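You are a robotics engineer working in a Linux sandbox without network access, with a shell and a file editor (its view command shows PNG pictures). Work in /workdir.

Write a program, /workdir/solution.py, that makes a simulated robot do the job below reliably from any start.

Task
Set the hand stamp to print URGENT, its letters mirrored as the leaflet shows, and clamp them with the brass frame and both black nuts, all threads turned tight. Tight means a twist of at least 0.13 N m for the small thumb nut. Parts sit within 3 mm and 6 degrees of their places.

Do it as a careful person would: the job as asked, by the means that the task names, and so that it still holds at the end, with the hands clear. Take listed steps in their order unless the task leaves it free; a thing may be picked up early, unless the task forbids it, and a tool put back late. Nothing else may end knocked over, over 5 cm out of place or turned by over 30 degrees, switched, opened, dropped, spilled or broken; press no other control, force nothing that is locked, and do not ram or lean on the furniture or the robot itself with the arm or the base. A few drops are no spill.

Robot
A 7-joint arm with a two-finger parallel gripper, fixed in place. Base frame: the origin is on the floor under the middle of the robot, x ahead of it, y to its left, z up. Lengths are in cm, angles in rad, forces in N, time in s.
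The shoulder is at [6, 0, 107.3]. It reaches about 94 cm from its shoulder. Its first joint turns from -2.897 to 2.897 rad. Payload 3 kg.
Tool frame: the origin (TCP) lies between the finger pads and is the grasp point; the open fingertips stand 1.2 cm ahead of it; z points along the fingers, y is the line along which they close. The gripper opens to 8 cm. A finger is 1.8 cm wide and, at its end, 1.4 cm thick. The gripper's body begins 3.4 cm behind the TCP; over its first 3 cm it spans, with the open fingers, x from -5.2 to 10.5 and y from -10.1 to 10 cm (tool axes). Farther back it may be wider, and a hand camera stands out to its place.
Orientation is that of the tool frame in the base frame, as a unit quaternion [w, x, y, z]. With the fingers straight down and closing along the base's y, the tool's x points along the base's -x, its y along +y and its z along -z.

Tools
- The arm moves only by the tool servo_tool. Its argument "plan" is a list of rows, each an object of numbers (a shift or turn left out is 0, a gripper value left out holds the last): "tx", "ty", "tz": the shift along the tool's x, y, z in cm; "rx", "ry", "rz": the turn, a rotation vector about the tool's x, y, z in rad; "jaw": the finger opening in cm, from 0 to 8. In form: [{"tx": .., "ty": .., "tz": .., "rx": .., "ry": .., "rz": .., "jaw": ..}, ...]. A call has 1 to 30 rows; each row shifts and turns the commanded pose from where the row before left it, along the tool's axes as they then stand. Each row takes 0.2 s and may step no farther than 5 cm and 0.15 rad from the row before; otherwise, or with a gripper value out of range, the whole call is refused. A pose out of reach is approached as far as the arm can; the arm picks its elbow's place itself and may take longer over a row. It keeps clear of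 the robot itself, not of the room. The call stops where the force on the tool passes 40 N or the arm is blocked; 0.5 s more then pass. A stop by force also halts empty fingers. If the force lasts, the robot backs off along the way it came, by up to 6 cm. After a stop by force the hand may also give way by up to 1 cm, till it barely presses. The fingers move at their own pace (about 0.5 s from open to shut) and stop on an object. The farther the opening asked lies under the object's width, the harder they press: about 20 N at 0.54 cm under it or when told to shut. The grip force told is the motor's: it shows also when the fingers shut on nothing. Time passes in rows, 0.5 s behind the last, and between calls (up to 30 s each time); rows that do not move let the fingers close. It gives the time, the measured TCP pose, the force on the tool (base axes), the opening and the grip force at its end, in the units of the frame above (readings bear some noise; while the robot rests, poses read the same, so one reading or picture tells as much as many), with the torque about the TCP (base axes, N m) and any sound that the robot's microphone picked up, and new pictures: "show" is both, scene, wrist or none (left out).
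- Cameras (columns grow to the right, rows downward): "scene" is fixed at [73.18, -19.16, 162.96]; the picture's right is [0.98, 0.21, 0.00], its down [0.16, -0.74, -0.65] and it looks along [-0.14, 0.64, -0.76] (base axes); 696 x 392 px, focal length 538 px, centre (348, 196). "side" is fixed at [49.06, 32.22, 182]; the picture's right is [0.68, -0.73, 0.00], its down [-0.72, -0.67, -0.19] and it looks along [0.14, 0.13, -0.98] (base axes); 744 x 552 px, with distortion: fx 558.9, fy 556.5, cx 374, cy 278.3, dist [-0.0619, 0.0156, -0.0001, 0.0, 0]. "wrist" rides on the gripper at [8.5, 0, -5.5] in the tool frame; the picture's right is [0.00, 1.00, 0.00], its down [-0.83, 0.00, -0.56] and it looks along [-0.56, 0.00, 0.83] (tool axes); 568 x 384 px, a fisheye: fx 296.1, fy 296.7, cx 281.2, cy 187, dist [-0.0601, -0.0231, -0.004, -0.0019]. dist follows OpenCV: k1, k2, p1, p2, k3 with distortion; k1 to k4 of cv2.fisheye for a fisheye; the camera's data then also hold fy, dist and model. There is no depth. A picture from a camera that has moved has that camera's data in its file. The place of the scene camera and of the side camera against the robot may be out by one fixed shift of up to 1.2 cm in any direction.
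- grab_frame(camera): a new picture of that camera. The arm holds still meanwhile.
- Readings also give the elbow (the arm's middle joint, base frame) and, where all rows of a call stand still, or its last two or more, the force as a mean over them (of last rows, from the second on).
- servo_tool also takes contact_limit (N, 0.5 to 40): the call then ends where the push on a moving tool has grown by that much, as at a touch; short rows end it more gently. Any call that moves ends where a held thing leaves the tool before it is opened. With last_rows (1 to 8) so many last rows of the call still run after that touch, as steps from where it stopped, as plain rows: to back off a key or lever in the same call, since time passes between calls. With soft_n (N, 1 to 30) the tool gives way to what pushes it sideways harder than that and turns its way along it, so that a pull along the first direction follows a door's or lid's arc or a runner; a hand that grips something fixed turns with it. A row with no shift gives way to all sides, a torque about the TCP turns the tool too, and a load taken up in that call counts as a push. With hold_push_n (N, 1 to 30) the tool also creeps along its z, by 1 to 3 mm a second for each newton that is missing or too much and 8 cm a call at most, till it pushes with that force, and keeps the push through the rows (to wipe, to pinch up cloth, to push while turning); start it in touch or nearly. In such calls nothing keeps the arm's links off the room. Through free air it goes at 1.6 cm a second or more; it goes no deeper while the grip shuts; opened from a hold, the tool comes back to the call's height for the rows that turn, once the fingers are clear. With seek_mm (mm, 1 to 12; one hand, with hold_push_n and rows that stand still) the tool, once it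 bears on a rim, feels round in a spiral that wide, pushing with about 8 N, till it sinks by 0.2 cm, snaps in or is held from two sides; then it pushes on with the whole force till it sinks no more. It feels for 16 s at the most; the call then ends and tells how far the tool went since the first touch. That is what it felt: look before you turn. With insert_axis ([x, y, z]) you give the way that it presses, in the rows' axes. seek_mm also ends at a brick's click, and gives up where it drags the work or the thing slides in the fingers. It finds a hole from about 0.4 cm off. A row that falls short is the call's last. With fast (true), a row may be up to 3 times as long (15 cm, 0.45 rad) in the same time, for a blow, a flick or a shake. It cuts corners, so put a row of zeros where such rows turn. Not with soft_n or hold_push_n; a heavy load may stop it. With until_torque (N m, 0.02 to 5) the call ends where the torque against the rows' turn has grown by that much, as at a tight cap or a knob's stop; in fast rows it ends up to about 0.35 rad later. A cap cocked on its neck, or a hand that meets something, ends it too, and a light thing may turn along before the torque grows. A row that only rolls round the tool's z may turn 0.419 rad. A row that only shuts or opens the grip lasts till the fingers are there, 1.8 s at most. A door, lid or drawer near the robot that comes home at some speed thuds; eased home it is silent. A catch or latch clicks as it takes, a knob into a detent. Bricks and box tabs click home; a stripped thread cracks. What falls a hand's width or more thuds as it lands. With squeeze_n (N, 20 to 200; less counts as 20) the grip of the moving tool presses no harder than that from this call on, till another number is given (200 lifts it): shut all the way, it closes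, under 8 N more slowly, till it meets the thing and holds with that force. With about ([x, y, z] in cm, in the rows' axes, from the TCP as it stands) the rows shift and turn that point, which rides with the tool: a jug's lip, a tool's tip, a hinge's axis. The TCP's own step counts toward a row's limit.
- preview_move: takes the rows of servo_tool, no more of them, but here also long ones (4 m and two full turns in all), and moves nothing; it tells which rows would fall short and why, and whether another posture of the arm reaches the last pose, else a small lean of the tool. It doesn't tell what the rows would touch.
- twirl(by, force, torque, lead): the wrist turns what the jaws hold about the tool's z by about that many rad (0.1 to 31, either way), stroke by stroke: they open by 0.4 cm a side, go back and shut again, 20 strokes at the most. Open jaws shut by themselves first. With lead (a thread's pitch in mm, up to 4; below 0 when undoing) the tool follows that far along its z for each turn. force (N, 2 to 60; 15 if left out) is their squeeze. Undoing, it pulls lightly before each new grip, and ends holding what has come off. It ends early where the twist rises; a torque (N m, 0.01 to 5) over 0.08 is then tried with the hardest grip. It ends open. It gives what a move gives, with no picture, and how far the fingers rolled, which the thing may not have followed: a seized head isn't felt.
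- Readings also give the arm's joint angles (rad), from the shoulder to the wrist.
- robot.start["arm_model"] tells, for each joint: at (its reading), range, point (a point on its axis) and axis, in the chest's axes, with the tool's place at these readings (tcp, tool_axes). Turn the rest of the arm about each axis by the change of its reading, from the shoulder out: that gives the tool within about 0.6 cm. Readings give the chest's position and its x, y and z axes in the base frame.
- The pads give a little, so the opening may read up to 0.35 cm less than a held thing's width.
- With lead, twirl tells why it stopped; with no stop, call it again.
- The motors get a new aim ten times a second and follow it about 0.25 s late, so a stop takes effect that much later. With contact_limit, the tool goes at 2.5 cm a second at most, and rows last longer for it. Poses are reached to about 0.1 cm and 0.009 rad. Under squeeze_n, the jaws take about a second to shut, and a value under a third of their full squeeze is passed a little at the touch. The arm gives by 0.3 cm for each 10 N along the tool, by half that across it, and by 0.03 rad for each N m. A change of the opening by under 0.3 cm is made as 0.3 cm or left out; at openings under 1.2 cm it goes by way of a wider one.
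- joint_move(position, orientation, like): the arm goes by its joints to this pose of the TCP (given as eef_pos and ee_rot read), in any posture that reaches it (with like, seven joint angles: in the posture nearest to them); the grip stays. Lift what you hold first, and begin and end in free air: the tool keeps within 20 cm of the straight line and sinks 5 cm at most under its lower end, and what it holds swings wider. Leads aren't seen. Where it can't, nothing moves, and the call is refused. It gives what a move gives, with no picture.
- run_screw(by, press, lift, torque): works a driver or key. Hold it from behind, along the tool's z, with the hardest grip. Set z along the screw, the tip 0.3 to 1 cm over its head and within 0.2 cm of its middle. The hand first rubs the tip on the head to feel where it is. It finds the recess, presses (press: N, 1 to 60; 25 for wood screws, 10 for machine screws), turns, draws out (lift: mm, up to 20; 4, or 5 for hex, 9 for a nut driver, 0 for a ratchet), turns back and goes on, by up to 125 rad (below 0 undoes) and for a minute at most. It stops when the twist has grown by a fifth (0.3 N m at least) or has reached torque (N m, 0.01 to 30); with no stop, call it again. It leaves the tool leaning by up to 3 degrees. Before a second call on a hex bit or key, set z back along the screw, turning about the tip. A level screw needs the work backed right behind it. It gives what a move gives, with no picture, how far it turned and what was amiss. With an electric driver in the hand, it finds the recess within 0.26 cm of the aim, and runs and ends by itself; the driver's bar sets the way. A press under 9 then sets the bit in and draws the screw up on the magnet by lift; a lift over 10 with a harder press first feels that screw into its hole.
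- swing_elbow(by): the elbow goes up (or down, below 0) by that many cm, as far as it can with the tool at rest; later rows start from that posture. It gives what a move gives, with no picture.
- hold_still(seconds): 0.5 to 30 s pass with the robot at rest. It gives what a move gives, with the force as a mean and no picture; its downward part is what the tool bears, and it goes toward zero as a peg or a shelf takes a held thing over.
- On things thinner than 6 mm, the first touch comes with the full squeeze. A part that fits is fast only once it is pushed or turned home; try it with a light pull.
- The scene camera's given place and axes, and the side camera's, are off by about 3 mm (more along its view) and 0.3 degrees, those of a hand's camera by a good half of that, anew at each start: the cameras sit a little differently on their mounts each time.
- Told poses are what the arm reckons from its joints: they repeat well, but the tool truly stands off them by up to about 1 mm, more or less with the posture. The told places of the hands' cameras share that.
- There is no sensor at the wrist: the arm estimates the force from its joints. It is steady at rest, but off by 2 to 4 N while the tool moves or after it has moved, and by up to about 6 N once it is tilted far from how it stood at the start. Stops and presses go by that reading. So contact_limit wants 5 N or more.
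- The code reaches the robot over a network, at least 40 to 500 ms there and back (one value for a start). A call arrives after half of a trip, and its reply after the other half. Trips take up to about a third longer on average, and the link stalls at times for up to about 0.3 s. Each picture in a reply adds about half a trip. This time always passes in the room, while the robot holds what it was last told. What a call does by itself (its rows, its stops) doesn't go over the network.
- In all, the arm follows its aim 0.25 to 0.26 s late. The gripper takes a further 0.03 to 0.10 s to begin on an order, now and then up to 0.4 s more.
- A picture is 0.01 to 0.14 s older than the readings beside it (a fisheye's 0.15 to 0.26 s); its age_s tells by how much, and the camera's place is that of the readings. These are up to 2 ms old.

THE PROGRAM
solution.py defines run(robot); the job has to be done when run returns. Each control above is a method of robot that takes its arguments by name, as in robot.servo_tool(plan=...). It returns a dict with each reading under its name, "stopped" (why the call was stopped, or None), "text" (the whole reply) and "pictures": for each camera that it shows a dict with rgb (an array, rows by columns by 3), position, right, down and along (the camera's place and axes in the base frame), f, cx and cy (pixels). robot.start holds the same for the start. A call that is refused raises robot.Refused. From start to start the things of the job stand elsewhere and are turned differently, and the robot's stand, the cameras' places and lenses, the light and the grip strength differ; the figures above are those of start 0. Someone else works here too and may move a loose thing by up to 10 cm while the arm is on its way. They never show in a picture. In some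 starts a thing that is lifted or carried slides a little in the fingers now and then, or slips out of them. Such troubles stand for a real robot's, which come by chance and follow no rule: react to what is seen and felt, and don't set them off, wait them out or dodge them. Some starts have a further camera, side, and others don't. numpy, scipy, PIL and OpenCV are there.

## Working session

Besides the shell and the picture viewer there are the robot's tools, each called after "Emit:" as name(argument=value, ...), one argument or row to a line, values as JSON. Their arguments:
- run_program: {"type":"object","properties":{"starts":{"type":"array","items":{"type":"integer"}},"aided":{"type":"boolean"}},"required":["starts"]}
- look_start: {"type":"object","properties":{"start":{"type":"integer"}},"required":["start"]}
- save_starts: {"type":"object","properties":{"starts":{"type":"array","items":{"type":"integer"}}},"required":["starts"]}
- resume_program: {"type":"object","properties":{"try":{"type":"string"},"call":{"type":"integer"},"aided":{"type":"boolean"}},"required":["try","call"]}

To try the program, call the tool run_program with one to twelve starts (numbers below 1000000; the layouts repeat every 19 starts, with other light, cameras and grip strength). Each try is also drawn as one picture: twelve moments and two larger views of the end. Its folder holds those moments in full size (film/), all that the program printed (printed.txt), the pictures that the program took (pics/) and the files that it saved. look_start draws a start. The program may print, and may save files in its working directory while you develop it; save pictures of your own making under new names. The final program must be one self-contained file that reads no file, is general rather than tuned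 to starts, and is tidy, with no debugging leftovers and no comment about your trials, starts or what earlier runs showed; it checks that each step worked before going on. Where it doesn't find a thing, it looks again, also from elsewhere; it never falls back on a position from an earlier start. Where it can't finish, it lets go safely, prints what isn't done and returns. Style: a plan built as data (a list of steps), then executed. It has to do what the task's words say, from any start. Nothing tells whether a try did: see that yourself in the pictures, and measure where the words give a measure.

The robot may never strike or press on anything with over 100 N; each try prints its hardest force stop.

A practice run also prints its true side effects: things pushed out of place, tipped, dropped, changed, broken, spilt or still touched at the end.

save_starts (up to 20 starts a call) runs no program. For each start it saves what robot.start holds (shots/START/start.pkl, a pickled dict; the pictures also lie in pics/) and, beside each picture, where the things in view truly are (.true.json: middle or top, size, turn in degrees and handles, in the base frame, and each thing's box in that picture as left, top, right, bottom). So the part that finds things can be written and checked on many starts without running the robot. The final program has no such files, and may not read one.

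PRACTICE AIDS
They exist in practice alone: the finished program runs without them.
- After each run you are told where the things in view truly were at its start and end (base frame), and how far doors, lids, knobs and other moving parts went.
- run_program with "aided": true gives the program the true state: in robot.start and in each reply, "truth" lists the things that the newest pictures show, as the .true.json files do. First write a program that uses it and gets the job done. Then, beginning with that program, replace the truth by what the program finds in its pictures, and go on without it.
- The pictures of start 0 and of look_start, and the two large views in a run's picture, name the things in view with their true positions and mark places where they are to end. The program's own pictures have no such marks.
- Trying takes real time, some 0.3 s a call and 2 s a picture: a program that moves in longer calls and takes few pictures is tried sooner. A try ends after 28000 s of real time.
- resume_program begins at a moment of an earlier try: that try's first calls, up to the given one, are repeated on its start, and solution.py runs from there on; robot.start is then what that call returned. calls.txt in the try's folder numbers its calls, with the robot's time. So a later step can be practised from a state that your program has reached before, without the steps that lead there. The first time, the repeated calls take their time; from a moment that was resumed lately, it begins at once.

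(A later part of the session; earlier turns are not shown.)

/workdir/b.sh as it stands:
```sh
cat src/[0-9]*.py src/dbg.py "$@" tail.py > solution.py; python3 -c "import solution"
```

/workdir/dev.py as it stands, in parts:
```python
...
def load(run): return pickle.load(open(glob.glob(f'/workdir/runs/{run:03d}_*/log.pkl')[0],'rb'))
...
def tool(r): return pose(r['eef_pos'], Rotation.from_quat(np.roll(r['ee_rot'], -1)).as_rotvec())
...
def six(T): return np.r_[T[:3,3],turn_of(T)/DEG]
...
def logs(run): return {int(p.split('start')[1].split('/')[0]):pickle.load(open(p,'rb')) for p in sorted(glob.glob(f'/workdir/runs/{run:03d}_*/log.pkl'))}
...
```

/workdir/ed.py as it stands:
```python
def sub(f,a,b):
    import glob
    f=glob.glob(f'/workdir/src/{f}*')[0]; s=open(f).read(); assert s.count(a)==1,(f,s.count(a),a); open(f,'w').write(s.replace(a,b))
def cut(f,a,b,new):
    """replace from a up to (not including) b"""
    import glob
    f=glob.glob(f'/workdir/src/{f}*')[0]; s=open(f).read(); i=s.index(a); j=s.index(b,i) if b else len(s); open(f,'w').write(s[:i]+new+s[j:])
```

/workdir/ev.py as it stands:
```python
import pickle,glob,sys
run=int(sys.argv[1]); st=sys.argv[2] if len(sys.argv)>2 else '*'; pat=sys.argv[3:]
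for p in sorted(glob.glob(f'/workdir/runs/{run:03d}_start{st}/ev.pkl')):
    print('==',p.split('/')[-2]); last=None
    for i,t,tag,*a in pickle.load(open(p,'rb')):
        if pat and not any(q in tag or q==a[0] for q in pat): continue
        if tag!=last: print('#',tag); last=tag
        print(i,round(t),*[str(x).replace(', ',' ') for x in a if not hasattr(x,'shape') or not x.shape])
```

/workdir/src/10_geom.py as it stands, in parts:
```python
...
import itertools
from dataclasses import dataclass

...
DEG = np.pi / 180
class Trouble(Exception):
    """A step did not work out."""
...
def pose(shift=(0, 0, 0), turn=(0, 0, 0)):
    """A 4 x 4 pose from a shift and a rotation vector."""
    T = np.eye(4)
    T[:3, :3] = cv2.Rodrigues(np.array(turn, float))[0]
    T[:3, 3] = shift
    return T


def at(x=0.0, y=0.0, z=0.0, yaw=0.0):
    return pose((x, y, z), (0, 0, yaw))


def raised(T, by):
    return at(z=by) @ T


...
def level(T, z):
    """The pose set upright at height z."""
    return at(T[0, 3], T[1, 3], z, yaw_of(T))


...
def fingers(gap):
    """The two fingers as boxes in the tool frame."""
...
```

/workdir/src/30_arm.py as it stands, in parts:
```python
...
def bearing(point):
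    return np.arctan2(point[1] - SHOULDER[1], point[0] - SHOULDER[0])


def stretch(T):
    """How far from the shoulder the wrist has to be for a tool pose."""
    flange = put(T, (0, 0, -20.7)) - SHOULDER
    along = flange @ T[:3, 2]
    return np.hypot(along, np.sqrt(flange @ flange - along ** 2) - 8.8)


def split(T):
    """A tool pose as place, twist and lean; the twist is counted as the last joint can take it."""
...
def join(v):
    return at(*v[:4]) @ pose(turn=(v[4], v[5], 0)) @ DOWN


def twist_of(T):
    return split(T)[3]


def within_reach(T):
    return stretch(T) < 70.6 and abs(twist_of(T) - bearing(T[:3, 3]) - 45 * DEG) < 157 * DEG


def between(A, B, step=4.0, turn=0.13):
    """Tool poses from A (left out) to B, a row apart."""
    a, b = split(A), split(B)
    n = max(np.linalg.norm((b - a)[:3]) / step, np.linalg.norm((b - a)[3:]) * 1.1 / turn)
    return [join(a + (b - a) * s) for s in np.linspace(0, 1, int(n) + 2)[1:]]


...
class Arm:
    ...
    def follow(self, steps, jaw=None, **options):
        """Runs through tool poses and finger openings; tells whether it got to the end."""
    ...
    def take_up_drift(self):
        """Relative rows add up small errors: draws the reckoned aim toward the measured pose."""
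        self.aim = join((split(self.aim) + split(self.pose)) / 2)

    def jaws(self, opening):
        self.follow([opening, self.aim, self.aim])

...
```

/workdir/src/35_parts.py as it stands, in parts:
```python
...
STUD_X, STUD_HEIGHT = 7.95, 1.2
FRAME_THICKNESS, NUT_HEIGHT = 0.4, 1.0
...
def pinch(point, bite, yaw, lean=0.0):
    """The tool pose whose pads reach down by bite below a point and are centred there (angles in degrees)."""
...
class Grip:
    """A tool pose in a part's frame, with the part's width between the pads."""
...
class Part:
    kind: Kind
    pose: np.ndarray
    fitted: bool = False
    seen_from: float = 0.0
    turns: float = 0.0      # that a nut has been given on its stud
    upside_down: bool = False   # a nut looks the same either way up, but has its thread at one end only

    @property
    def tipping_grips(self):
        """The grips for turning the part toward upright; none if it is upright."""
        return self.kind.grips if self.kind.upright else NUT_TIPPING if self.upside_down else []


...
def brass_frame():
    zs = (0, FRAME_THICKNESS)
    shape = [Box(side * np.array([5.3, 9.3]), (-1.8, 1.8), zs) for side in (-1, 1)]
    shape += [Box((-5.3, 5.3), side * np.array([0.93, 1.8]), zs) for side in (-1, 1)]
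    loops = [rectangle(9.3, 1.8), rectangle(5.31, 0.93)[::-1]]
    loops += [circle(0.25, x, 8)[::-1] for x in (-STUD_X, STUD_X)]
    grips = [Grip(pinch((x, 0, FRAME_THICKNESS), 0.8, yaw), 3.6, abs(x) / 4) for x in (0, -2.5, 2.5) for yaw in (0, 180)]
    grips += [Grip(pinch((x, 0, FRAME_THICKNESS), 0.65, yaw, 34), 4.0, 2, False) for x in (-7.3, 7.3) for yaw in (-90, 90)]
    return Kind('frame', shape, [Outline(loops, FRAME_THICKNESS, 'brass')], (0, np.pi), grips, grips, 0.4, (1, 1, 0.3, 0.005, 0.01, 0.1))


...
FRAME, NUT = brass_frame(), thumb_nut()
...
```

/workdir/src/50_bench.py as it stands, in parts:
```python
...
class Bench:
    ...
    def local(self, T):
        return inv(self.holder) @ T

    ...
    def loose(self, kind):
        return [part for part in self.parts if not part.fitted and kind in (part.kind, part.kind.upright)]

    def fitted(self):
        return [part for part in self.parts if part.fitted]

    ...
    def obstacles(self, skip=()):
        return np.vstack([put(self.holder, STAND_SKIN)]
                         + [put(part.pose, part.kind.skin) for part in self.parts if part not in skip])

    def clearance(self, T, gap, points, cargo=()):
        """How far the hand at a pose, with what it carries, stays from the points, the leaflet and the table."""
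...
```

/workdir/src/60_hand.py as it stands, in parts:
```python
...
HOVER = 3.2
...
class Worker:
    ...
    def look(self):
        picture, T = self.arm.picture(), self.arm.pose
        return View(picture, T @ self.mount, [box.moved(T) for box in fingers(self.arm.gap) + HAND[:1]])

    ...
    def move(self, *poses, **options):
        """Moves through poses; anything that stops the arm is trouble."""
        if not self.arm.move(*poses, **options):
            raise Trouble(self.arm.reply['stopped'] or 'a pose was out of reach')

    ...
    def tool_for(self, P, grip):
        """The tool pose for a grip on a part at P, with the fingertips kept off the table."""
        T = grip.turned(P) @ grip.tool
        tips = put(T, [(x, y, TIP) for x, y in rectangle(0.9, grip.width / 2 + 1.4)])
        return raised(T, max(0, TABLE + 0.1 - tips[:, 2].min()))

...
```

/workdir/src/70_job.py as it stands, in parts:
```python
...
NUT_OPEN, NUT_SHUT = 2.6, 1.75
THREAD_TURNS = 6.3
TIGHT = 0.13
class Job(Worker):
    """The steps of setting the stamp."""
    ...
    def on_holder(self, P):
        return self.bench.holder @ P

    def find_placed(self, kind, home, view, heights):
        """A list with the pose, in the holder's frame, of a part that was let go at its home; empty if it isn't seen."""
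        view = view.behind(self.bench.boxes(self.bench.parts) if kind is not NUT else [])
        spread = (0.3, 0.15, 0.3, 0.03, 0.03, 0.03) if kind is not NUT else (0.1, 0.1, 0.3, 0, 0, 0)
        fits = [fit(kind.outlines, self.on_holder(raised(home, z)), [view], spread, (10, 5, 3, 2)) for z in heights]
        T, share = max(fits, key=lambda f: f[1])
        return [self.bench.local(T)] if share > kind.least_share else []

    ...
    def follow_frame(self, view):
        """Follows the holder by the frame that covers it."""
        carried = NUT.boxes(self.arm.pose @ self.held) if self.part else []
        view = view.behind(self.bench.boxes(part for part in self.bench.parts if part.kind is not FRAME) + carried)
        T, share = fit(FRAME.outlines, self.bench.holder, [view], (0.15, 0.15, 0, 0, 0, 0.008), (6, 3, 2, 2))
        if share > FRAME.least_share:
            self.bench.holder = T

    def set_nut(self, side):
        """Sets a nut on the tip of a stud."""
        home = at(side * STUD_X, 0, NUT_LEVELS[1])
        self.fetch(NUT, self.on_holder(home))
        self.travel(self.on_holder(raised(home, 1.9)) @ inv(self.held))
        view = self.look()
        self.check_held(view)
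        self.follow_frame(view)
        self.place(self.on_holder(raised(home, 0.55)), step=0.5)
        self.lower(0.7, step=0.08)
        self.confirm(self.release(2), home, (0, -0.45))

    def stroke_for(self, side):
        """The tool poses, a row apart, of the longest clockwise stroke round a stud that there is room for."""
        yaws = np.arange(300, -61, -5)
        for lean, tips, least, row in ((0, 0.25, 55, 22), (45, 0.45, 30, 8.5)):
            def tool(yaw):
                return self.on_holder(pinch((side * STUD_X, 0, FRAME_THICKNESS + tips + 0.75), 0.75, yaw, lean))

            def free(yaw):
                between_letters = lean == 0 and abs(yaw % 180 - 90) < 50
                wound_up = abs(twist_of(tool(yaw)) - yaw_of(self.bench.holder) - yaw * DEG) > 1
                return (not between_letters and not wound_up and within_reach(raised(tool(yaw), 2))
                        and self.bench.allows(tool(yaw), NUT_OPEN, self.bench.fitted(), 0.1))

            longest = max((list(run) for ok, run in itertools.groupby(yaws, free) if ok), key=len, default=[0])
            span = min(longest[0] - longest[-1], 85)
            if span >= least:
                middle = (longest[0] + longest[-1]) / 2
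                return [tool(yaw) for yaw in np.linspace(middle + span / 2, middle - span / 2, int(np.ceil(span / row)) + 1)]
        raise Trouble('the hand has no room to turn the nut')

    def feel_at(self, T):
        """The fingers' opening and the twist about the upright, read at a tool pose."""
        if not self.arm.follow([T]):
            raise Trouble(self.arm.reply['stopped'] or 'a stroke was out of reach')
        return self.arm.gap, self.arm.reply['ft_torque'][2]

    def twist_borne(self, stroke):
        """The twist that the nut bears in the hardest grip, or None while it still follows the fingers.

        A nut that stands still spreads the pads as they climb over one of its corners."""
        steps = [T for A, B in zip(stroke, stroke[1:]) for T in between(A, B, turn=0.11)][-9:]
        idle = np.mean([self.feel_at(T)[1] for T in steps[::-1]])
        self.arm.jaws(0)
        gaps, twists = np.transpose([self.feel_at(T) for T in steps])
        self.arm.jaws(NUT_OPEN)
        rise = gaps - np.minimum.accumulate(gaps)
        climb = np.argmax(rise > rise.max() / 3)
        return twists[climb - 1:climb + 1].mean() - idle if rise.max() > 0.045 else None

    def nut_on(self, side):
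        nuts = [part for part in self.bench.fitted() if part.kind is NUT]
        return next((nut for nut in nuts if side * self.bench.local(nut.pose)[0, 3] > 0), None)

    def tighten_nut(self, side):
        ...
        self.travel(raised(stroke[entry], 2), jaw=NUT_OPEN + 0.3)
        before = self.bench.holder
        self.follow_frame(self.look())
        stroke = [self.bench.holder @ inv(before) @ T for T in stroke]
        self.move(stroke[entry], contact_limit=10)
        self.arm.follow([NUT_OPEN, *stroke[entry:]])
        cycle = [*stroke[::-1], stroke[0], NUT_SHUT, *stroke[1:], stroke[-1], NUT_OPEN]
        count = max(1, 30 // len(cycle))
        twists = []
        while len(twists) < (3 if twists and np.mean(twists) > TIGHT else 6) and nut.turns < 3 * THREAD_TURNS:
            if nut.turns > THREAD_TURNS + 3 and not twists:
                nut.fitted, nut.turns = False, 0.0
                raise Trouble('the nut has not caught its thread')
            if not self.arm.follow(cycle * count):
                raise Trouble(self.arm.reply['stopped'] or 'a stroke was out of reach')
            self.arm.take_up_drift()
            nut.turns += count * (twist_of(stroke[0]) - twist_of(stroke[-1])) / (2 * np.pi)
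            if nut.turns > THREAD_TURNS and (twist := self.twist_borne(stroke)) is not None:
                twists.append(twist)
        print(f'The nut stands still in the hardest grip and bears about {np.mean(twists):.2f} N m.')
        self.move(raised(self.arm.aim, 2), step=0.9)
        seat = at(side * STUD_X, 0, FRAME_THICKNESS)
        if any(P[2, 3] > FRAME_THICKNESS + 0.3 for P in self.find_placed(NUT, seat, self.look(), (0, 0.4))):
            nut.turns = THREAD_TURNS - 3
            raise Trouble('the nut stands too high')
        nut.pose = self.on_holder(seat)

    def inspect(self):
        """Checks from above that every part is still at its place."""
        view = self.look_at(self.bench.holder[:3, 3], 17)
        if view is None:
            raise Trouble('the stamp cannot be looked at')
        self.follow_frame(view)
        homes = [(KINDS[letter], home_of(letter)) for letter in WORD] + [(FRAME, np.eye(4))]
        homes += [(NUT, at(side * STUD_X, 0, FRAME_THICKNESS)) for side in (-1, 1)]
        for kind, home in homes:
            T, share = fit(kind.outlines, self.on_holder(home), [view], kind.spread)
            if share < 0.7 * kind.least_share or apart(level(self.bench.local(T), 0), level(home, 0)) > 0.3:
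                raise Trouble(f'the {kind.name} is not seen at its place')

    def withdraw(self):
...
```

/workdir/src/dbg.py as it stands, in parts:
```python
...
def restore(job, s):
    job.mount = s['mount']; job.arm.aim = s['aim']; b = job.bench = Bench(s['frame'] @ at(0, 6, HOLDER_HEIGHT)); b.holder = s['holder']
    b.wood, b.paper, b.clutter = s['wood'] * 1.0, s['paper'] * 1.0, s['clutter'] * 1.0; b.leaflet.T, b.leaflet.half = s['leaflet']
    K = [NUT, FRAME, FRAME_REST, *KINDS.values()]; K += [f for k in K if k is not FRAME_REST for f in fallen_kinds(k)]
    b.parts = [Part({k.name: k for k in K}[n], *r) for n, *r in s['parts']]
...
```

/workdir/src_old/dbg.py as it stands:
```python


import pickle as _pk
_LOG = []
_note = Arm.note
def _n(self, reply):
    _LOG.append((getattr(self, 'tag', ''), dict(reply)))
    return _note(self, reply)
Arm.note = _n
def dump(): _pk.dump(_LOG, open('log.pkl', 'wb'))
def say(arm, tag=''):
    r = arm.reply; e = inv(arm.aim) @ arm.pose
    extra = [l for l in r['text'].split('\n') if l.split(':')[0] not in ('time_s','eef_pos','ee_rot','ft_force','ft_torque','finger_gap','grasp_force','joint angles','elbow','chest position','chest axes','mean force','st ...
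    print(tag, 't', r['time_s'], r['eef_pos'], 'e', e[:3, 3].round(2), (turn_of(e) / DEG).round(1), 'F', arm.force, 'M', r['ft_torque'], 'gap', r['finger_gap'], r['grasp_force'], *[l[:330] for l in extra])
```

View /workdir/v/a.png

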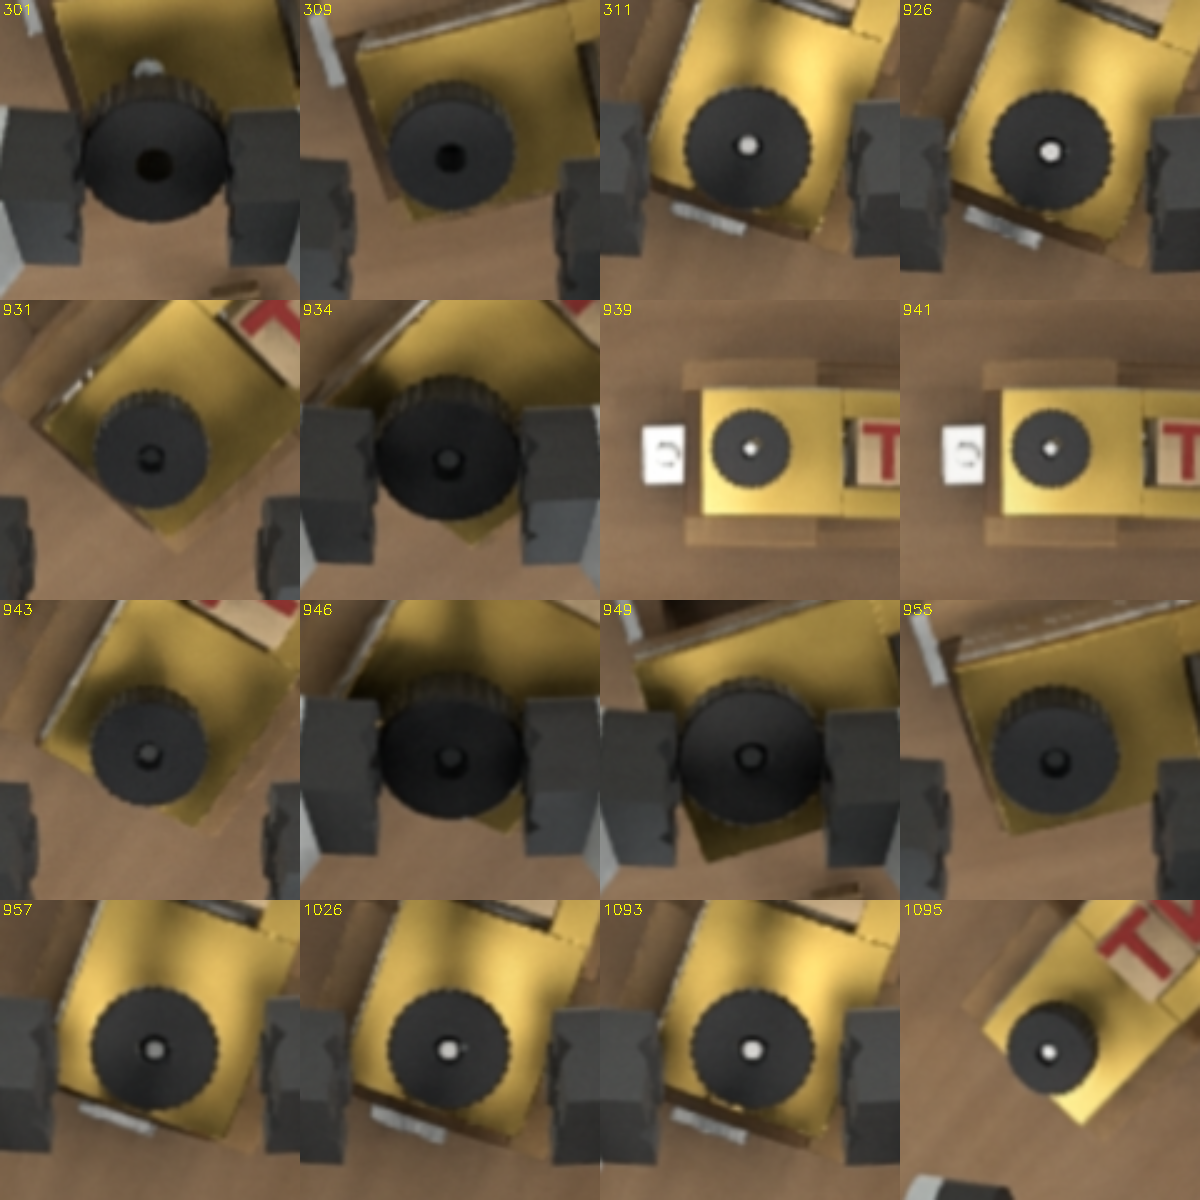

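```bash
cd /workdir && for r in 29 31 32; do python3 ev.py $r '*' twist | cut -c1-150 | grep -v '^#' | awk 'NR<400' | grep -v "^[4-9][0-9][0-9] [0-9]* twist None \[2.0[47] 2.0[47] 2.0[47].* 3[01]\." ; done | head -70
```

```text
== 029_start22
== 031_start22
145 1099 twist 0.35 [2.05 2.05 2.05 2.05 2.05 2.08 2.11 2.11 2.08] 38.4
166 1127 twist 0.4 [2.08 2.08 2.05 2.05 2.05 2.08 2.11 2.11 2.08] 37.9
187 1156 twist 0.44 [2.11 2.08 2.05 2.05 2.05 2.08 2.11 2.11 2.08] 37.7
265 1474 twist None [2.08 2.08 2.11 2.08 2.05 2.05 2.05 2.05 2.05] 37.7
286 1502 twist 0.49 [2.05 2.05 2.08 2.11 2.11 2.08 2.05 2.05 2.05] 38.4
307 1530 twist 0.43 [2.05 2.05 2.05 2.08 2.11 2.08 2.08 2.05 2.05] 38.1
328 1558 twist 0.23 [2.05 2.05 2.05 2.08 2.11 2.11 2.08 2.05 2.05] 38.1
== 032_start57
234 549 twist 0.27 [2.0 2.0 2.0 2.0 2.0 2.0 2.0 2.02 2.05] 37.2
255 572 twist None [2.08 2.08 2.05 2.02 2.02 2.0 2.0 2.0 2.02] 37.0
276 595 twist None [2.08 2.08 2.08 2.05 2.02 2.0 2.0 2.0 2.02] 37.4
297 619 twist None [2.08 2.08 2.08 2.05 2.02 2.0 2.0 2.0 2.02] 37.5
318 642 twist None [2.05 2.08 2.08 2.05 2.05 2.02 2.0 2.0 2.02] 37.1
339 665 twist None [2.05 2.08 2.08 2.05 2.05 2.02 2.0 2.0 2.0] 37.5
360 688 twist None [2.05 2.08 2.08 2.08 2.05 2.02 2.0 2.0 2.0] 36.9
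381 711 twist None [2.05 2.08 2.08 2.08 2.05 2.02 2.0 2.0 2.0] 37.3
402 735 twist None [2.05 2.05 2.08 2.08 2.05 2.02 2.02 2.0 2.0] 37.2
423 758 twist 0.09 [2.02 2.05 2.08 2.08 2.05 2.02 2.02 2.0 2.0] 37.2
444 781 twist None [2.05 2.05 2.08 2.08 2.05 2.02 2.02 2.0 2.0] 37.4
465 804 twist 0.21 [2.02 2.05 2.08 2.08 2.08 2.05 2.02 2.0 2.0] 36.6
538 1044 twist 0.24 [1.98 1.98 2.0 2.0 2.0 2.0 2.0 2.05 2.05] 36.9
559 1067 twist 0.26 [2.05 2.05 2.0 2.0 2.0 2.0 2.0 2.02 2.05] 37.5
580 1091 twist None [2.05 2.05 2.02 2.0 2.0 2.0 2.0 2.0 2.0] 36.9
601 1116 twist None [2.05 2.05 2.02 2.0 2.0 2.0 2.0 2.0 2.0] 37.5
622 1140 twist 0.06 [2.05 2.08 2.05 2.02 2.0 2.0 2.0 2.0 2.05] 37.4
== 032_start61
249 516 twist 0.27 [2.04 2.0 2.0 2.04 2.07 2.07 2.07 2.04 2.04] 31.5
270 539 twist 0.28 [2.04 2.0 2.0 2.04 2.07 2.07 2.07 2.07 2.04] 31.0
291 564 twist 0.26 [2.04 2.0 2.0 2.04 2.07 2.07 2.07 2.04 2.04] 30.8
360 786 twist 0.34 [2.0 2.0 2.0 2.0 2.0 2.04 2.04 2.07 2.07] 31.1
381 810 twist None [2.07 2.07 2.04 2.0 2.0 2.0 2.04 2.04 2.04] 31.1
1006 1643 twist 0.3 [2.0 2.04 2.04 2.07 2.07 2.07 2.04 2.04 2.0] 30.9
1049 1693 twist 0.25 [2.0 2.04 2.04 2.07 2.07 2.07 2.04 2.04 2.0] 31.0
1070 1715 twist 0.27 [2.0 2.04 2.04 2.07 2.07 2.07 2.04 2.04 2.0] 31.2
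1091 1738 twist 0.2 [2.0 2.04 2.04 2.07 2.07 2.07 2.04 2.04 2.0] 31.5
== 032_start64
== 032_start67
237 697 twist None [2.01 2.01 2.01 2.01 2.01 2.01 2.01 2.01 2.01] 37.1
258 730 twist None [2.04 2.04 2.04 2.07 2.07 2.07 2.07 2.04 2.01] 36.8
279 763 twist 0.19 [2.01 2.01 2.01 2.04 2.07 2.07 2.07 2.07 2.04] 36.9
300 795 twist 0.15 [2.01 2.01 2.01 2.01 2.04 2.07 2.07 2.07 2.04] 37.4
321 827 twist 0.4 [2.04 2.01 2.01 2.04 2.04 2.04 2.07 2.07 2.04] 36.6
396 1106 twist 0.3 [2.01 1.98 1.98 2.01 2.01 2.01 2.01 2.04 2.07] 37.1
417 1136 twist 0.38 [2.07 2.07 2.04 2.01 2.01 1.98 2.01 2.01 2.04] 36.7
438 1166 twist None [2.07 2.07 2.04 2.04 2.01 2.01 2.01 2.01 2.04] 36.9
459 1197 twist None [2.07 2.07 2.07 2.04 2.01 2.01 2.01 2.01 2.04] 36.9
480 1228 twist None [2.07 2.07 2.07 2.04 2.04 2.01 2.01 2.01 2.04] 37.3
501 1258 twist None [2.07 2.07 2.07 2.07 2.04 2.01 1.98 2.01 2.01] 36.6
522 1289 twist None [2.04 2.07 2.07 2.07 2.04 2.01 2.01 2.01 2.01] 37.2
543 1319 twist None [2.04 2.07 2.07 2.07 2.04 2.01 2.01 2.01 2.01] 36.9
564 1350 twist None [2.07 2.07 2.07 2.07 2.04 2.01 2.01 1.98 2.01] 37.5
585 1381 twist None [2.04 2.07 2.07 2.07 2.04 2.01 2.01 1.98 1.98] 37.3
606 1412 twist None [2.04 2.07 2.07 2.07 2.07 2.01 2.01 2.01 2.01] 37.2
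627 1442 twist None [2.04 2.04 2.07 2.07 2.07 2.04 2.01 2.01 2.01] 36.8
648 1473 twist None [2.04 2.07 2.07 2.07 2.07 2.04 2.01 2.01 2.01] 36.7
669 1504 twist None [2.04 2.04 2.07 2.07 2.07 2.04 2.01 2.01 2.01] 37.5
690 1535 twist None [2.04 2.04 2.07 2.07 2.07 2.04 2.01 2.01 2.01] 36.9
711 1566 twist None [2.04 2.04 2.07 2.07 2.07 2.04 2.04 2.01 2.01] 37.4
732 1598 twist 0.02 [2.01 2.04 2.07 2.07 2.07 2.04 2.04 2.01 2.01] 36.9
```

```bash
cd /workdir && cat > t.py <<'E'
from dev import *
np.set_printoptions(precision=2)
for run in (31,32):
  for s,L in logs(run).items():
    E=pickle.load(open(f'runs/{run:03d}_start{s}/ev.pkl','rb')); out=[]
    for i,t,tag,*a in E:
        if a[0]=='twist':
            q=lambda a,b,f: np.array([f(r) for _,r in L[a:b]])
            tw=q(i-9,i,lambda r:r['ft_torque'][2]); idle=q(i-19,i-10,lambda r:r['ft_torque'][2]); g=q(i-9,i,lambda r:r['finger_gap'])
            out.append((tag[12],np.ptp(g),tw[2:].mean()-idle.mean(),np.convolve(tw,np.ones(4)/4,'valid').max()-idle.mean(),idle.mean(),np.degrees(abs(twist_of(tool(L[i-9][1]))-twist_of(tool(L[i-1][1]))))))
    for side in 'rl':
        a=np.array([o[1:] for o in out if o[0]==side])
        if len(a): print(run,s,side,'span',a[0,4].round(),'\n  mean',a[:12,1],'\n  peak',a[:12,2],'\n  idle',a[:12,3])
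E
python3 t.py
```

```text
31 22 r span 40.0 
  mean [ 0.29  0.26  0.26] 
  peak [ 0.37  0.35  0.35] 
  idle [-0.01 -0.02 -0.02]
31 22 l span 39.0 
  mean [ 0.29  0.30  0.32  0.21] 
  peak [ 0.38  0.43  0.42  0.29] 
  idle [-0.07 -0.13 -0.13 -0.03]
32 57 r span 31.0 
  mean [ 0.27  0.13  0.17  0.28  0.19  0.20  0.11  0.21  0.26  0.17  0.06  0.08] 
  peak [ 0.28  0.17  0.22  0.34  0.20  0.22  0.16  0.23  0.28  0.18  0.14  0.16] 
  idle [-0.18 -0.18 -0.18 -0.21 -0.19 -0.19 -0.15 -0.22 -0.20 -0.17 -0.15 -0.15]
32 57 l span 33.0 
  mean [ 0.25  0.19  0.03  0.15  0.15] 
  peak [ 0.30  0.26  0.19  0.25  0.22] 
  idle [-0.21 -0.14 -0.16 -0.20 -0.15]
32 61 r span 34.0 
  mean [ 0.10  0.20  0.17] 
  peak [ 0.21  0.27  0.23] 
  idle [ 0.05  0.06 -0.00]
32 61 l span 34.0 
  mean [ 0.30  0.06  0.24  0.26  0.06  0.11  0.11  0.24  0.06  0.18  0.14  0.18] 
  peak [ 0.34  0.15  0.34  0.34  0.14  0.20  0.21  0.33  0.15  0.31  0.20  0.23] 
  idle [ 0.05  0.10 -0.02 -0.03  0.11  0.05  0.04 -0.01  0.02  0.02  0.04  0.10]
32 67 r span 32.0 
  mean [-0.01  0.16  0.21  0.23  0.19] 
  peak [ 0.01  0.21  0.25  0.26  0.29] 
  idle [ 0.14  0.11  0.14  0.14  0.12]
32 67 l span 31.0 
  mean [ 0.24  0.27  0.17  0.24  0.22  0.14  0.19  0.21  0.16  0.24  0.15  0.12] 
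  peak [ 0.29  0.39  0.27  0.30  0.29  0.20  0.20  0.21  0.19  0.25  0.15  0.15] 
  idle [ 0.20  0.23  0.23  0.22  0.23  0.21  0.15  0.20  0.21  0.18  0.20  0.22]
```

```bash
cd /workdir && cat > t.py <<'E'
from dev import *
exec(open('src/dbg.py').read().split('def restore')[1].split('def dump')[0].join(['def restore','']))
class J: pass
def bench(run,s,name):
    S=[x for x in pickle.load(open(f'runs/{run:03d}_start{s}/st.pkl','rb')) if name in x[0]][0]
    job=Job.__new__(Job); job.arm=J(); restore(job,S[2]); job.part=None; return job
if __name__=='__main__':
  job=bench(32,64,'frame'); b=job.bench
  for p in b.parts: print(p.kind.name,six(b.local(p.pose)),p.fitted)
  print(six(b.local(b.leaflet.T)))
  part=b.loose(FRAME)[0]
  for g in FRAME.grips:
    s=split(g.tool)
    home=[round(b.clearance(raised(b.holder,z)@g.tool,g.opening,b.obstacles(b.fitted())),2) for z in (0.3 if g.across else 1.0,HOVER)]
    pick=[(round(b.clearance(T,g.opening,b.obstacles([part])),2),within_reach(raised(T,HOVER))) for t in (0,np.pi) for T in [job.tool_for(part.pose@at(yaw=t),g)]]
    print(s[:3].round(1),round(s[3]/DEG),home,pick)
E
python3 t.py; cp t.py bn.py; python3 ev.py 20 45 frame | head; python3 ev.py 21 '*' 'brass' | cut -c1-150 | head -40
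```

```text
nut [-23.637 -16.209  -8.200   0.000   0.000  45.386] False
F [-14.002 -21.062  -8.200   0.000   0.000   6.659] False
C [ -8.170 -13.472  -8.200   0.000   0.000  -3.885] False
nut [ 17.679 -19.147  -8.200   0.000   0.000  45.386] False
frame [  10.088  -10.867   -6.829    0.196   -0.400 -157.429] False
U [ 4.069 -0.045 -0.769  0.282 -0.538  0.047] True
R [ 2.427 -0.038 -0.795  0.067 -1.174 -0.630] True
G [ 0.537  0.004 -0.801  0.053  0.048 -0.008] True
E [-1.089 -0.016 -0.779  0.021  0.105 -0.048] True
N [-2.843 -0.020 -0.767 -0.332 -0.365  0.026] True
T [-4.421  0.046 -0.919 -0.398  0.227 -0.062] True
[ -1.826  19.833   0.708 -25.924  -2.424  10.502]
[ 0.000 -0.000  0.800] 0 [np.float64(0.5), np.float64(1.5)] [(np.float64(-1.76), np.True_), (np.float64(-1.76), np.True_)]
[-0.000  0.000  0.800] 180 [np.float64(0.5), np.float64(1.5)] [(np.float64(-1.76), np.True_), (np.float64(-1.76), np.True_)]
[-2.500 -0.000  0.800] 0 [np.float64(0.5), np.float64(1.5)] [(np.float64(-2.07), np.True_), (np.float64(-1.0), np.True_)]
[-2.500  0.000  0.800] 180 [np.float64(0.5), np.float64(1.5)] [(np.float64(-2.07), np.True_), (np.float64(-1.0), np.True_)]
[ 2.500 -0.000  0.800] 0 [np.float64(0.5), np.float64(1.5)] [(np.float64(-1.0), np.True_), (np.float64(-2.07), np.True_)]
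[ 2.500  0.000  0.800] 180 [np.float64(0.5), np.float64(1.5)] [(np.float64(-1.0), np.True_), (np.float64(-2.07), np.True_)]
[-7.300 -0.100  1.200] -90 [np.float64(0.77), np.float64(1.5)] [(np.float64(-0.77), np.True_), (np.float64(1.5), np.False_)]
[-7.300  0.100  1.200] 90 [np.float64(0.77), np.float64(1.5)] [(np.float64(1.5), np.False_), (np.float64(-0.86), np.True_)]
[ 7.300 -0.100  1.200] -90 [np.float64(0.77), np.float64(1.5)] [(np.float64(-0.86), np.True_), (np.float64(1.5), np.False_)]
[ 7.300  0.100  1.200] 90 [np.float64(0.77), np.float64(1.5)] [(np.float64(1.5), np.False_), (np.float64(-0.77), np.True_)]
== 020_start45
# lay on the brass frame
147 275 take frame grip x7.3 yaw-90 lean32 skew0 [10.0 -10.87 -6.87 0.56 -0.12 -157.5]
148 276 take [0.07 0.06 0.09 -0.22 -0.0 0.03] 0.72
151 280 fit_held [-0.03 -0.01 -0.06 -1.6 0.11 -0.09] 0.79
155 294 fit_held [0.03 -0.02 -0.51 -1.88 -0.54 -0.31] 0.83
155 294 refit_holder [-0.0 0.03 0.0 0.0 0.0 0.15] 0.99
157 296 fit_held [0.0 -0.0 0.02 0.36 -0.31 0.04] 0.78
162 302 release [-0.02 0.0 1.39 0.01 -4.93 -0.02] [-1.7 0.3 -2.4]
165 306 find_placed [0.05 0.02 -0.06 -0.47 0.49 0.12] 0.85
== 021_start44
# lay on the brass frame
122 277 take frame grip x-7.3 yaw-90 lean34 skew0 [5.06 -12.27 -6.88 1.52 0.6 13.13]
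123 278 take [-0.04 -0.03 0.18 -0.2 0.2 -0.35] 0.81
126 283 fit_held [0.02 0.04 -0.04 -1.95 -0.12 0.45] 0.79
129 290 fit_held [0.01 -0.01 -0.05 -0.6 -0.24 0.05] 0.83
129 290 refit_holder [-0.0 0.01 0.0 0.0 0.0 0.17] 0.99
131 293 fit_held [0.01 -0.01 -0.01 0.36 -0.21 -0.0] 0.72
136 301 release [0.09 -0.02 1.57 -0.1 5.29 -0.2] [0.9 2.0 2.8]
139 306 find_placed [-0.09 0.05 -0.06 -0.55 -0.93 0.11] 0.64
139 306 find_placed [-0.06 0.08 -1.14 -0.57 -0.19 -0.02] 0.63
== 021_start48
# lay on the brass frame
158 337 take frame grip x-7.3 yaw-90 lean34 skew0 [14.35 -16.25 -6.74 1.45 -0.2 -27.22]
159 338 take [-0.04 0.04 -0.01 -0.17 -0.13 -0.01] 0.85
162 343 fit_held [0.02 -0.04 -0.04 -0.22 -0.2 -0.07] 0.69
165 350 fit_held [0.01 -0.01 0.02 -1.77 -0.12 -0.01] 0.8
165 350 refit_holder [-0.02 -0.0 0.0 0.0 0.0 -0.05] 0.99
167 353 fit_held [-0.0 -0.03 -0.06 -0.64 -0.08 0.01] 0.78
172 360 release [-0.07 -0.05 1.42 -0.03 5.8 -0.21] [0.7 0.3 -1.8]
175 365 find_placed [-0.12 -0.03 0.0 -0.45 -0.53 -0.59] 0.71
175 365 find_placed [-0.11 -0.03 -1.15 -0.27 -0.34 -0.62] 0.71
== 021_start70
```

```bash
cd /workdir && cat > t.py <<'E'
from bn import *
job=bench(32,64,'frame'); b=job.bench
part=b.loose(FRAME)[0]
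G=[Grip(pinch((x, 0, FRAME_THICKNESS), 0.65, yaw, lean), 4.0, 2, False) for x in (-7.3, 7.3) for yaw in (-90, 90) for lean in (-25,-15,15,22,28,34)]
G+=[Grip(pinch((x, 0, FRAME_THICKNESS), 0.8, yaw), 3.6) for x in (5,6,7,7.5,8) for yaw in (0,180)]
for g in G:
    s=split(g.tool)
    home=[round(float(b.clearance(raised(b.holder,z)@g.tool,g.opening,b.obstacles(b.fitted()))),2) for z in (0.3 if g.across else 1.0,HOVER)]
    T=job.tool_for(part.pose,g); Th=raised(T,HOVER)
    print(s[:3].round(1),round(s[3]/DEG),round(s[5]/DEG),home,within_reach(b.holder@g.tool),round(b.clearance(T,g.opening,b.obstacles([part])),2),round(stretch(T),1),round((twist_of(T) - bearing(T[:3, 3]))/DEG - 45))
E
python3 t.py
```

```text
[-7.300  0.100  1.200] 270 -25 [0.75, 1.5] False 0.78 51.0 -8
[-7.300  0.100  1.100] 270 -15 [0.78, 1.5] True 1.5 52.7 -8
[-7.300 -0.100  1.100] -90 15 [0.78, 1.5] True 1.5 60.6 -9
[-7.300 -0.100  1.200] -90 22 [0.75, 1.5] True 1.33 62.8 -9
[-7.300 -0.100  1.200] -90 28 [0.77, 1.5] True 0.05 64.8 -9
[-7.300 -0.100  1.200] -90 34 [0.77, 1.5] True -0.77 66.8 -9
[-7.300 -0.100  1.200] -270 -25 [0.75, 1.5] True -0.08 63.8 171
[-7.300 -0.100  1.100] -270 -15 [0.78, 1.5] True 0.1 60.6 171
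[-7.300  0.100  1.100] 90 15 [0.78, 1.5] True 1.5 52.7 172
[-7.300  0.100  1.200] 90 22 [0.75, 1.5] True 1.5 51.4 172
[-7.300  0.100  1.200] 90 28 [0.77, 1.5] False 1.5 50.6 172
[-7.300  0.100  1.200] 90 34 [0.77, 1.5] False 1.5 49.9 172
[ 7.300  0.100  1.200] -90 -25 [0.75, 1.5] False 1.39 43.3 -20
[ 7.300  0.100  1.100] -90 -15 [0.78, 1.5] True 1.5 45.0 -20
[ 7.300 -0.100  1.100] -90 15 [0.78, 1.5] True 1.5 53.8 -21
[ 7.300 -0.100  1.200] -90 22 [0.75, 1.5] True 1.45 56.3 -21
[ 7.300 -0.100  1.200] -90 28 [0.77, 1.5] True 0.3 58.4 -21
[ 7.300 -0.100  1.200] -90 34 [0.77, 1.5] True -0.86 60.7 -21
[ 7.300 -0.100  1.200] 90 -25 [0.75, 1.5] True -1.67 57.3 159
[ 7.300 -0.100  1.100] 90 -15 [0.78, 1.5] True -1.02 53.8 159
[ 7.300  0.100  1.100] 90 15 [0.78, 1.5] True 1.5 45.0 160
[ 7.300  0.100  1.200] 90 22 [0.75, 1.5] True 1.5 43.7 160
[ 7.300  0.100  1.200] 90 28 [0.77, 1.5] False 1.5 42.9 160
[ 7.300  0.100  1.200] 90 34 [0.77, 1.5] False 1.5 42.3 160
[ 5.000 -0.000  0.800] 0 0 [0.5, 1.5] True -0.24 49.9 72
[ 5.000  0.000  0.800] 180 0 [0.5, 1.5] True -0.24 49.9 -108
[ 6.000 -0.000  0.800] 0 0 [0.5, 1.5] True -0.05 49.5 71
[ 6.000  0.000  0.800] 180 0 [0.5, 1.5] True -0.05 49.5 -109
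[ 7.000 -0.000  0.800] 0 0 [0.5, 1.5] True 0.33 49.1 70
[ 7.000  0.000  0.800] 180 0 [0.5, 1.5] True 0.33 49.1 -110
[ 7.500 -0.000  0.800] 0 0 [0.5, 1.5] True 0.53 48.9 69
[ 7.500  0.000  0.800] 180 0 [0.5, 1.5] True 0.53 48.9 -111
[ 8.000 -0.000  0.800] 0 0 [0.5, 1.5] True 0.72 48.7 69
[ 8.000  0.000  0.800] 180 0 [0.5, 1.5] True 0.72 48.7 -111
```

```bash
cd /workdir && python3 - <<'E'
from ed import *
sub('35',"""    grips += [Grip(pinch((x, 0, FRAME_THICKNESS), 0.65, yaw, 34), 4.0, 2, False) for x in (-7.3, 7.3) for yaw in (-90, 90)]
""","""    grips += [Grip(pinch((x, 0, FRAME_THICKNESS), bite, yaw, lean), 4.0, cost, False)
              for lean, bite, cost in ((34, 0.65, 2), (26, 0.56, 3)) for x in (-7.3, 7.3) for yaw in (-90, 90)]
""")
sub('35',"from dataclasses" if 0 else """    turns: float = 0.0      # that a nut has been given on its stud
""","""    turns: float = 0.0      # that a nut has been given on its stud
    twists: tuple = ()      # that it has borne without turning
""")
cut('70',"    def twist_borne","    def nut_on",'''    def twist_borne(self, stroke):
        """The twist that the nut bears in the hardest grip, or None while it still follows the fingers.

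        A nut that stands still spreads the pads as they climb over one of its corners."""
        steps = [T for A, B in zip(stroke, stroke[1:]) for T in between(A, B, turn=0.11)][-9:]
        idle = np.mean([self.feel_at(T)[1] for T in steps[::-1]])
        self.arm.jaws(0)
        gaps, twists = np.transpose([self.feel_at(T) for T in steps])
        self.arm.jaws(NUT_OPEN)
        return twists[2:].mean() - idle if np.ptp(gaps) > 0.045 else None

''')
cut('70',"        twists = []\n","    def inspect",'''        seat = at(side * STUD_X, 0, FRAME_THICKNESS)
        while len(nut.twists) < (3 if nut.twists and np.mean(nut.twists) > TIGHT else 8):
            if nut.turns > THREAD_TURNS + 4 and not nut.twists:
                nut.fitted, nut.turns = False, 0.0
                raise Trouble('the nut has not caught its thread')
            if nut.turns > 3 * THREAD_TURNS or not self.arm.follow(cycle * count):
                raise Trouble(self.arm.reply['stopped'] or 'the nut could not be turned tight')
            self.arm.take_up_drift()
            nut.turns += count * (twist_of(stroke[0]) - twist_of(stroke[-1])) / (2 * np.pi)
            if nut.turns > THREAD_TURNS and (twist := self.twist_borne(stroke)) is not None:
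                nut.twists += (twist,)
        print(f'The nut stands still in the hardest grip and bears about {np.mean(nut.twists):.2f} N m.')
        self.move(raised(self.arm.aim, 2), step=0.9)
        if any(P[2, 3] > FRAME_THICKNESS + 0.3 for P in self.find_placed(NUT, seat, self.look(), (0, 0.4))):
            nut.twists = nut.twists[:1]
            raise Trouble('the nut stands too high')
        nut.pose = self.on_holder(seat)

''')
sub('70',"""        self.follow_frame(view)
        homes =""","""        homes =""")
sub('70',"level(home, 0)) > 0.3:","level(home, 0)) > 0.5:")
sub('70',"(45, 0.45, 30, 8.5)","(45, 0.35, 30, 8.5)")
E
sh b.sh; python3 ev.py 32 61 'letter U' 'letter G' | cut -c1-170
```

```text
== 032_start61
# set the letter U
13 27 take U grip x-0.0 yaw-90 lean20 skew0 [-19.46 -10.95 -8.2 0.0 0.0 174.02]
14 28 take [0.02 0.02 0.0 0.0 0.0 0.72] 1.0
17 32 fit_held [-0.01 0.03 0.1 -0.76 -0.02 0.01] 0.76
19 36 stop stopped in row 11: the held thing left the tool; the commanded pose is [42.71 52.71 80.07] [-1.8 1.5 0.0] 0.15
19 36 TROUBLE stopped in row 11: the held thing left the tool; the commanded pose is now the m
22 40 search U [-15.7 -17.0 -8.2]
24 42 match 0.55 U on its face [65.65 70.29 74.0 0.0 0.0 90.0]
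24 42 match 0.91 U on its side [43.64 54.85 74.0 0.0 0.0 -18.0]
24 42 match 0.51 U on its back [15.53 62.06 74.0 0.0 0.0 18.0]
24 42 match 0.49 U on its side [33.65 44.59 74.0 0.0 0.0 18.0]
24 42 match 0.54 U on its side [56.59 76.17 74.0 -0.0 -0.0 -108.0]
26 45 match 0.95 U on its side [43.64 54.85 74.0 0.0 0.0 -30.0]
26 45 shift U on its side
27 49 take U on its side grip x0.0 yaw90 lean-0 skew0 [-16.56 -14.83 -8.2 0.0 0.0 15.01]
31 54 fit_held [0.0 0.0 0.0 0.0 -0.0 0.0] 0.0
32 56 set_down [-18.0 -15.0 -8.2 0.0 0.0 30.0]
34 59 fit_held [0.0 0.0 0.0 -0.0 -0.0 -0.0] 0.0
36 62 release [-17.97 -14.96 -8.16 -0.14 0.04 29.95] [-0.8 -0.3 1.6]
39 69 take U on its side grip x0.9 yaw-180 lean-25 skew0 [-18.0 -15.0 -8.2 0.0 0.0 30.0]
43 74 fit_held [-0.0 0.0 0.0 -0.0 -0.0 0.0] 0.0
44 75 set_down [-15.0 -13.0 -7.07 18.3 -68.31 26.14]
46 80 fit_held [0.0 0.0 0.0 -0.0 -0.0 -0.0] 0.0
48 83 release [-14.97 -13.02 -7.04 18.3 -68.19 26.07] [-0.2 1.9 0.0]
50 86 search U [-16.5 -13.9 -8.2]
53 94 take U grip x-0.0 yaw-90 lean20 skew0 [-16.01 -13.77 -8.2 -0.0 -0.0 -148.66]
54 94 take [-0.01 0.06 0.0 0.0 0.0 -0.04] 1.0
57 99 fit_held [-0.0 0.02 0.07 -0.62 0.0 0.02] 0.83
61 109 fit_held [-0.0 0.01 0.01 0.05 0.0 0.02] 0.83
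61 109 refit_holder [-0.15 0.05 0.0 0.0 0.0 0.03] 1.0
65 114 release [4.1 0.0 0.15 0.08 0.08 -0.03] [-0.3 0.5 -0.4]
68 117 find_placed [0.02 -0.02 -0.02 0.06 -0.59 -0.39] 1.0
68 117 find_placed [0.02 0.09 -0.61 -0.18 -0.32 -0.52] 1.0
# set the letter G
87 148 take G grip x-0.0 yaw-90 lean20 skew0 [-24.9 -15.83 -8.2 -0.0 -0.0 -161.99]
88 148 take [0.04 0.01 0.0 0.0 0.0 0.42] 1.0
91 152 fit_held [0.0 0.0 0.01 0.13 -0.01 -0.01] 0.94
93 158 stop stopped in row 17: the held thing left the tool; the commanded pose is [50.18 52.49 79.97] [-1.1 0.4 -0.4] 0.09
93 158 TROUBLE stopped in row 17: the held thing left the tool; the commanded pose is now the m
97 164 take G grip x-0.0 yaw-90 lean20 skew0 [-11.29 -12.83 -8.2 0.0 0.0 -76.09]
98 165 take [-0.01 0.02 0.0 0.0 0.0 0.06] 1.0
101 170 fit_held [-0.0 0.0 0.02 0.66 0.02 0.02] 0.92
104 177 fit_held [-0.0 0.0 -0.02 0.35 0.01 0.01] 0.85
104 177 refit_holder [0.05 -0.01 0.0 0.0 0.0 -0.12] 0.98
111 186 release [0.6 0.04 0.18 0.43 0.13 -0.14] [-0.7 0.4 -0.8]
114 189 find_placed [-0.11 0.0 -0.06 0.24 -0.09 0.2] 0.97
114 189 find_placed [-0.11 0.1 -0.67 0.38 -0.07 0.14] 0.96
```

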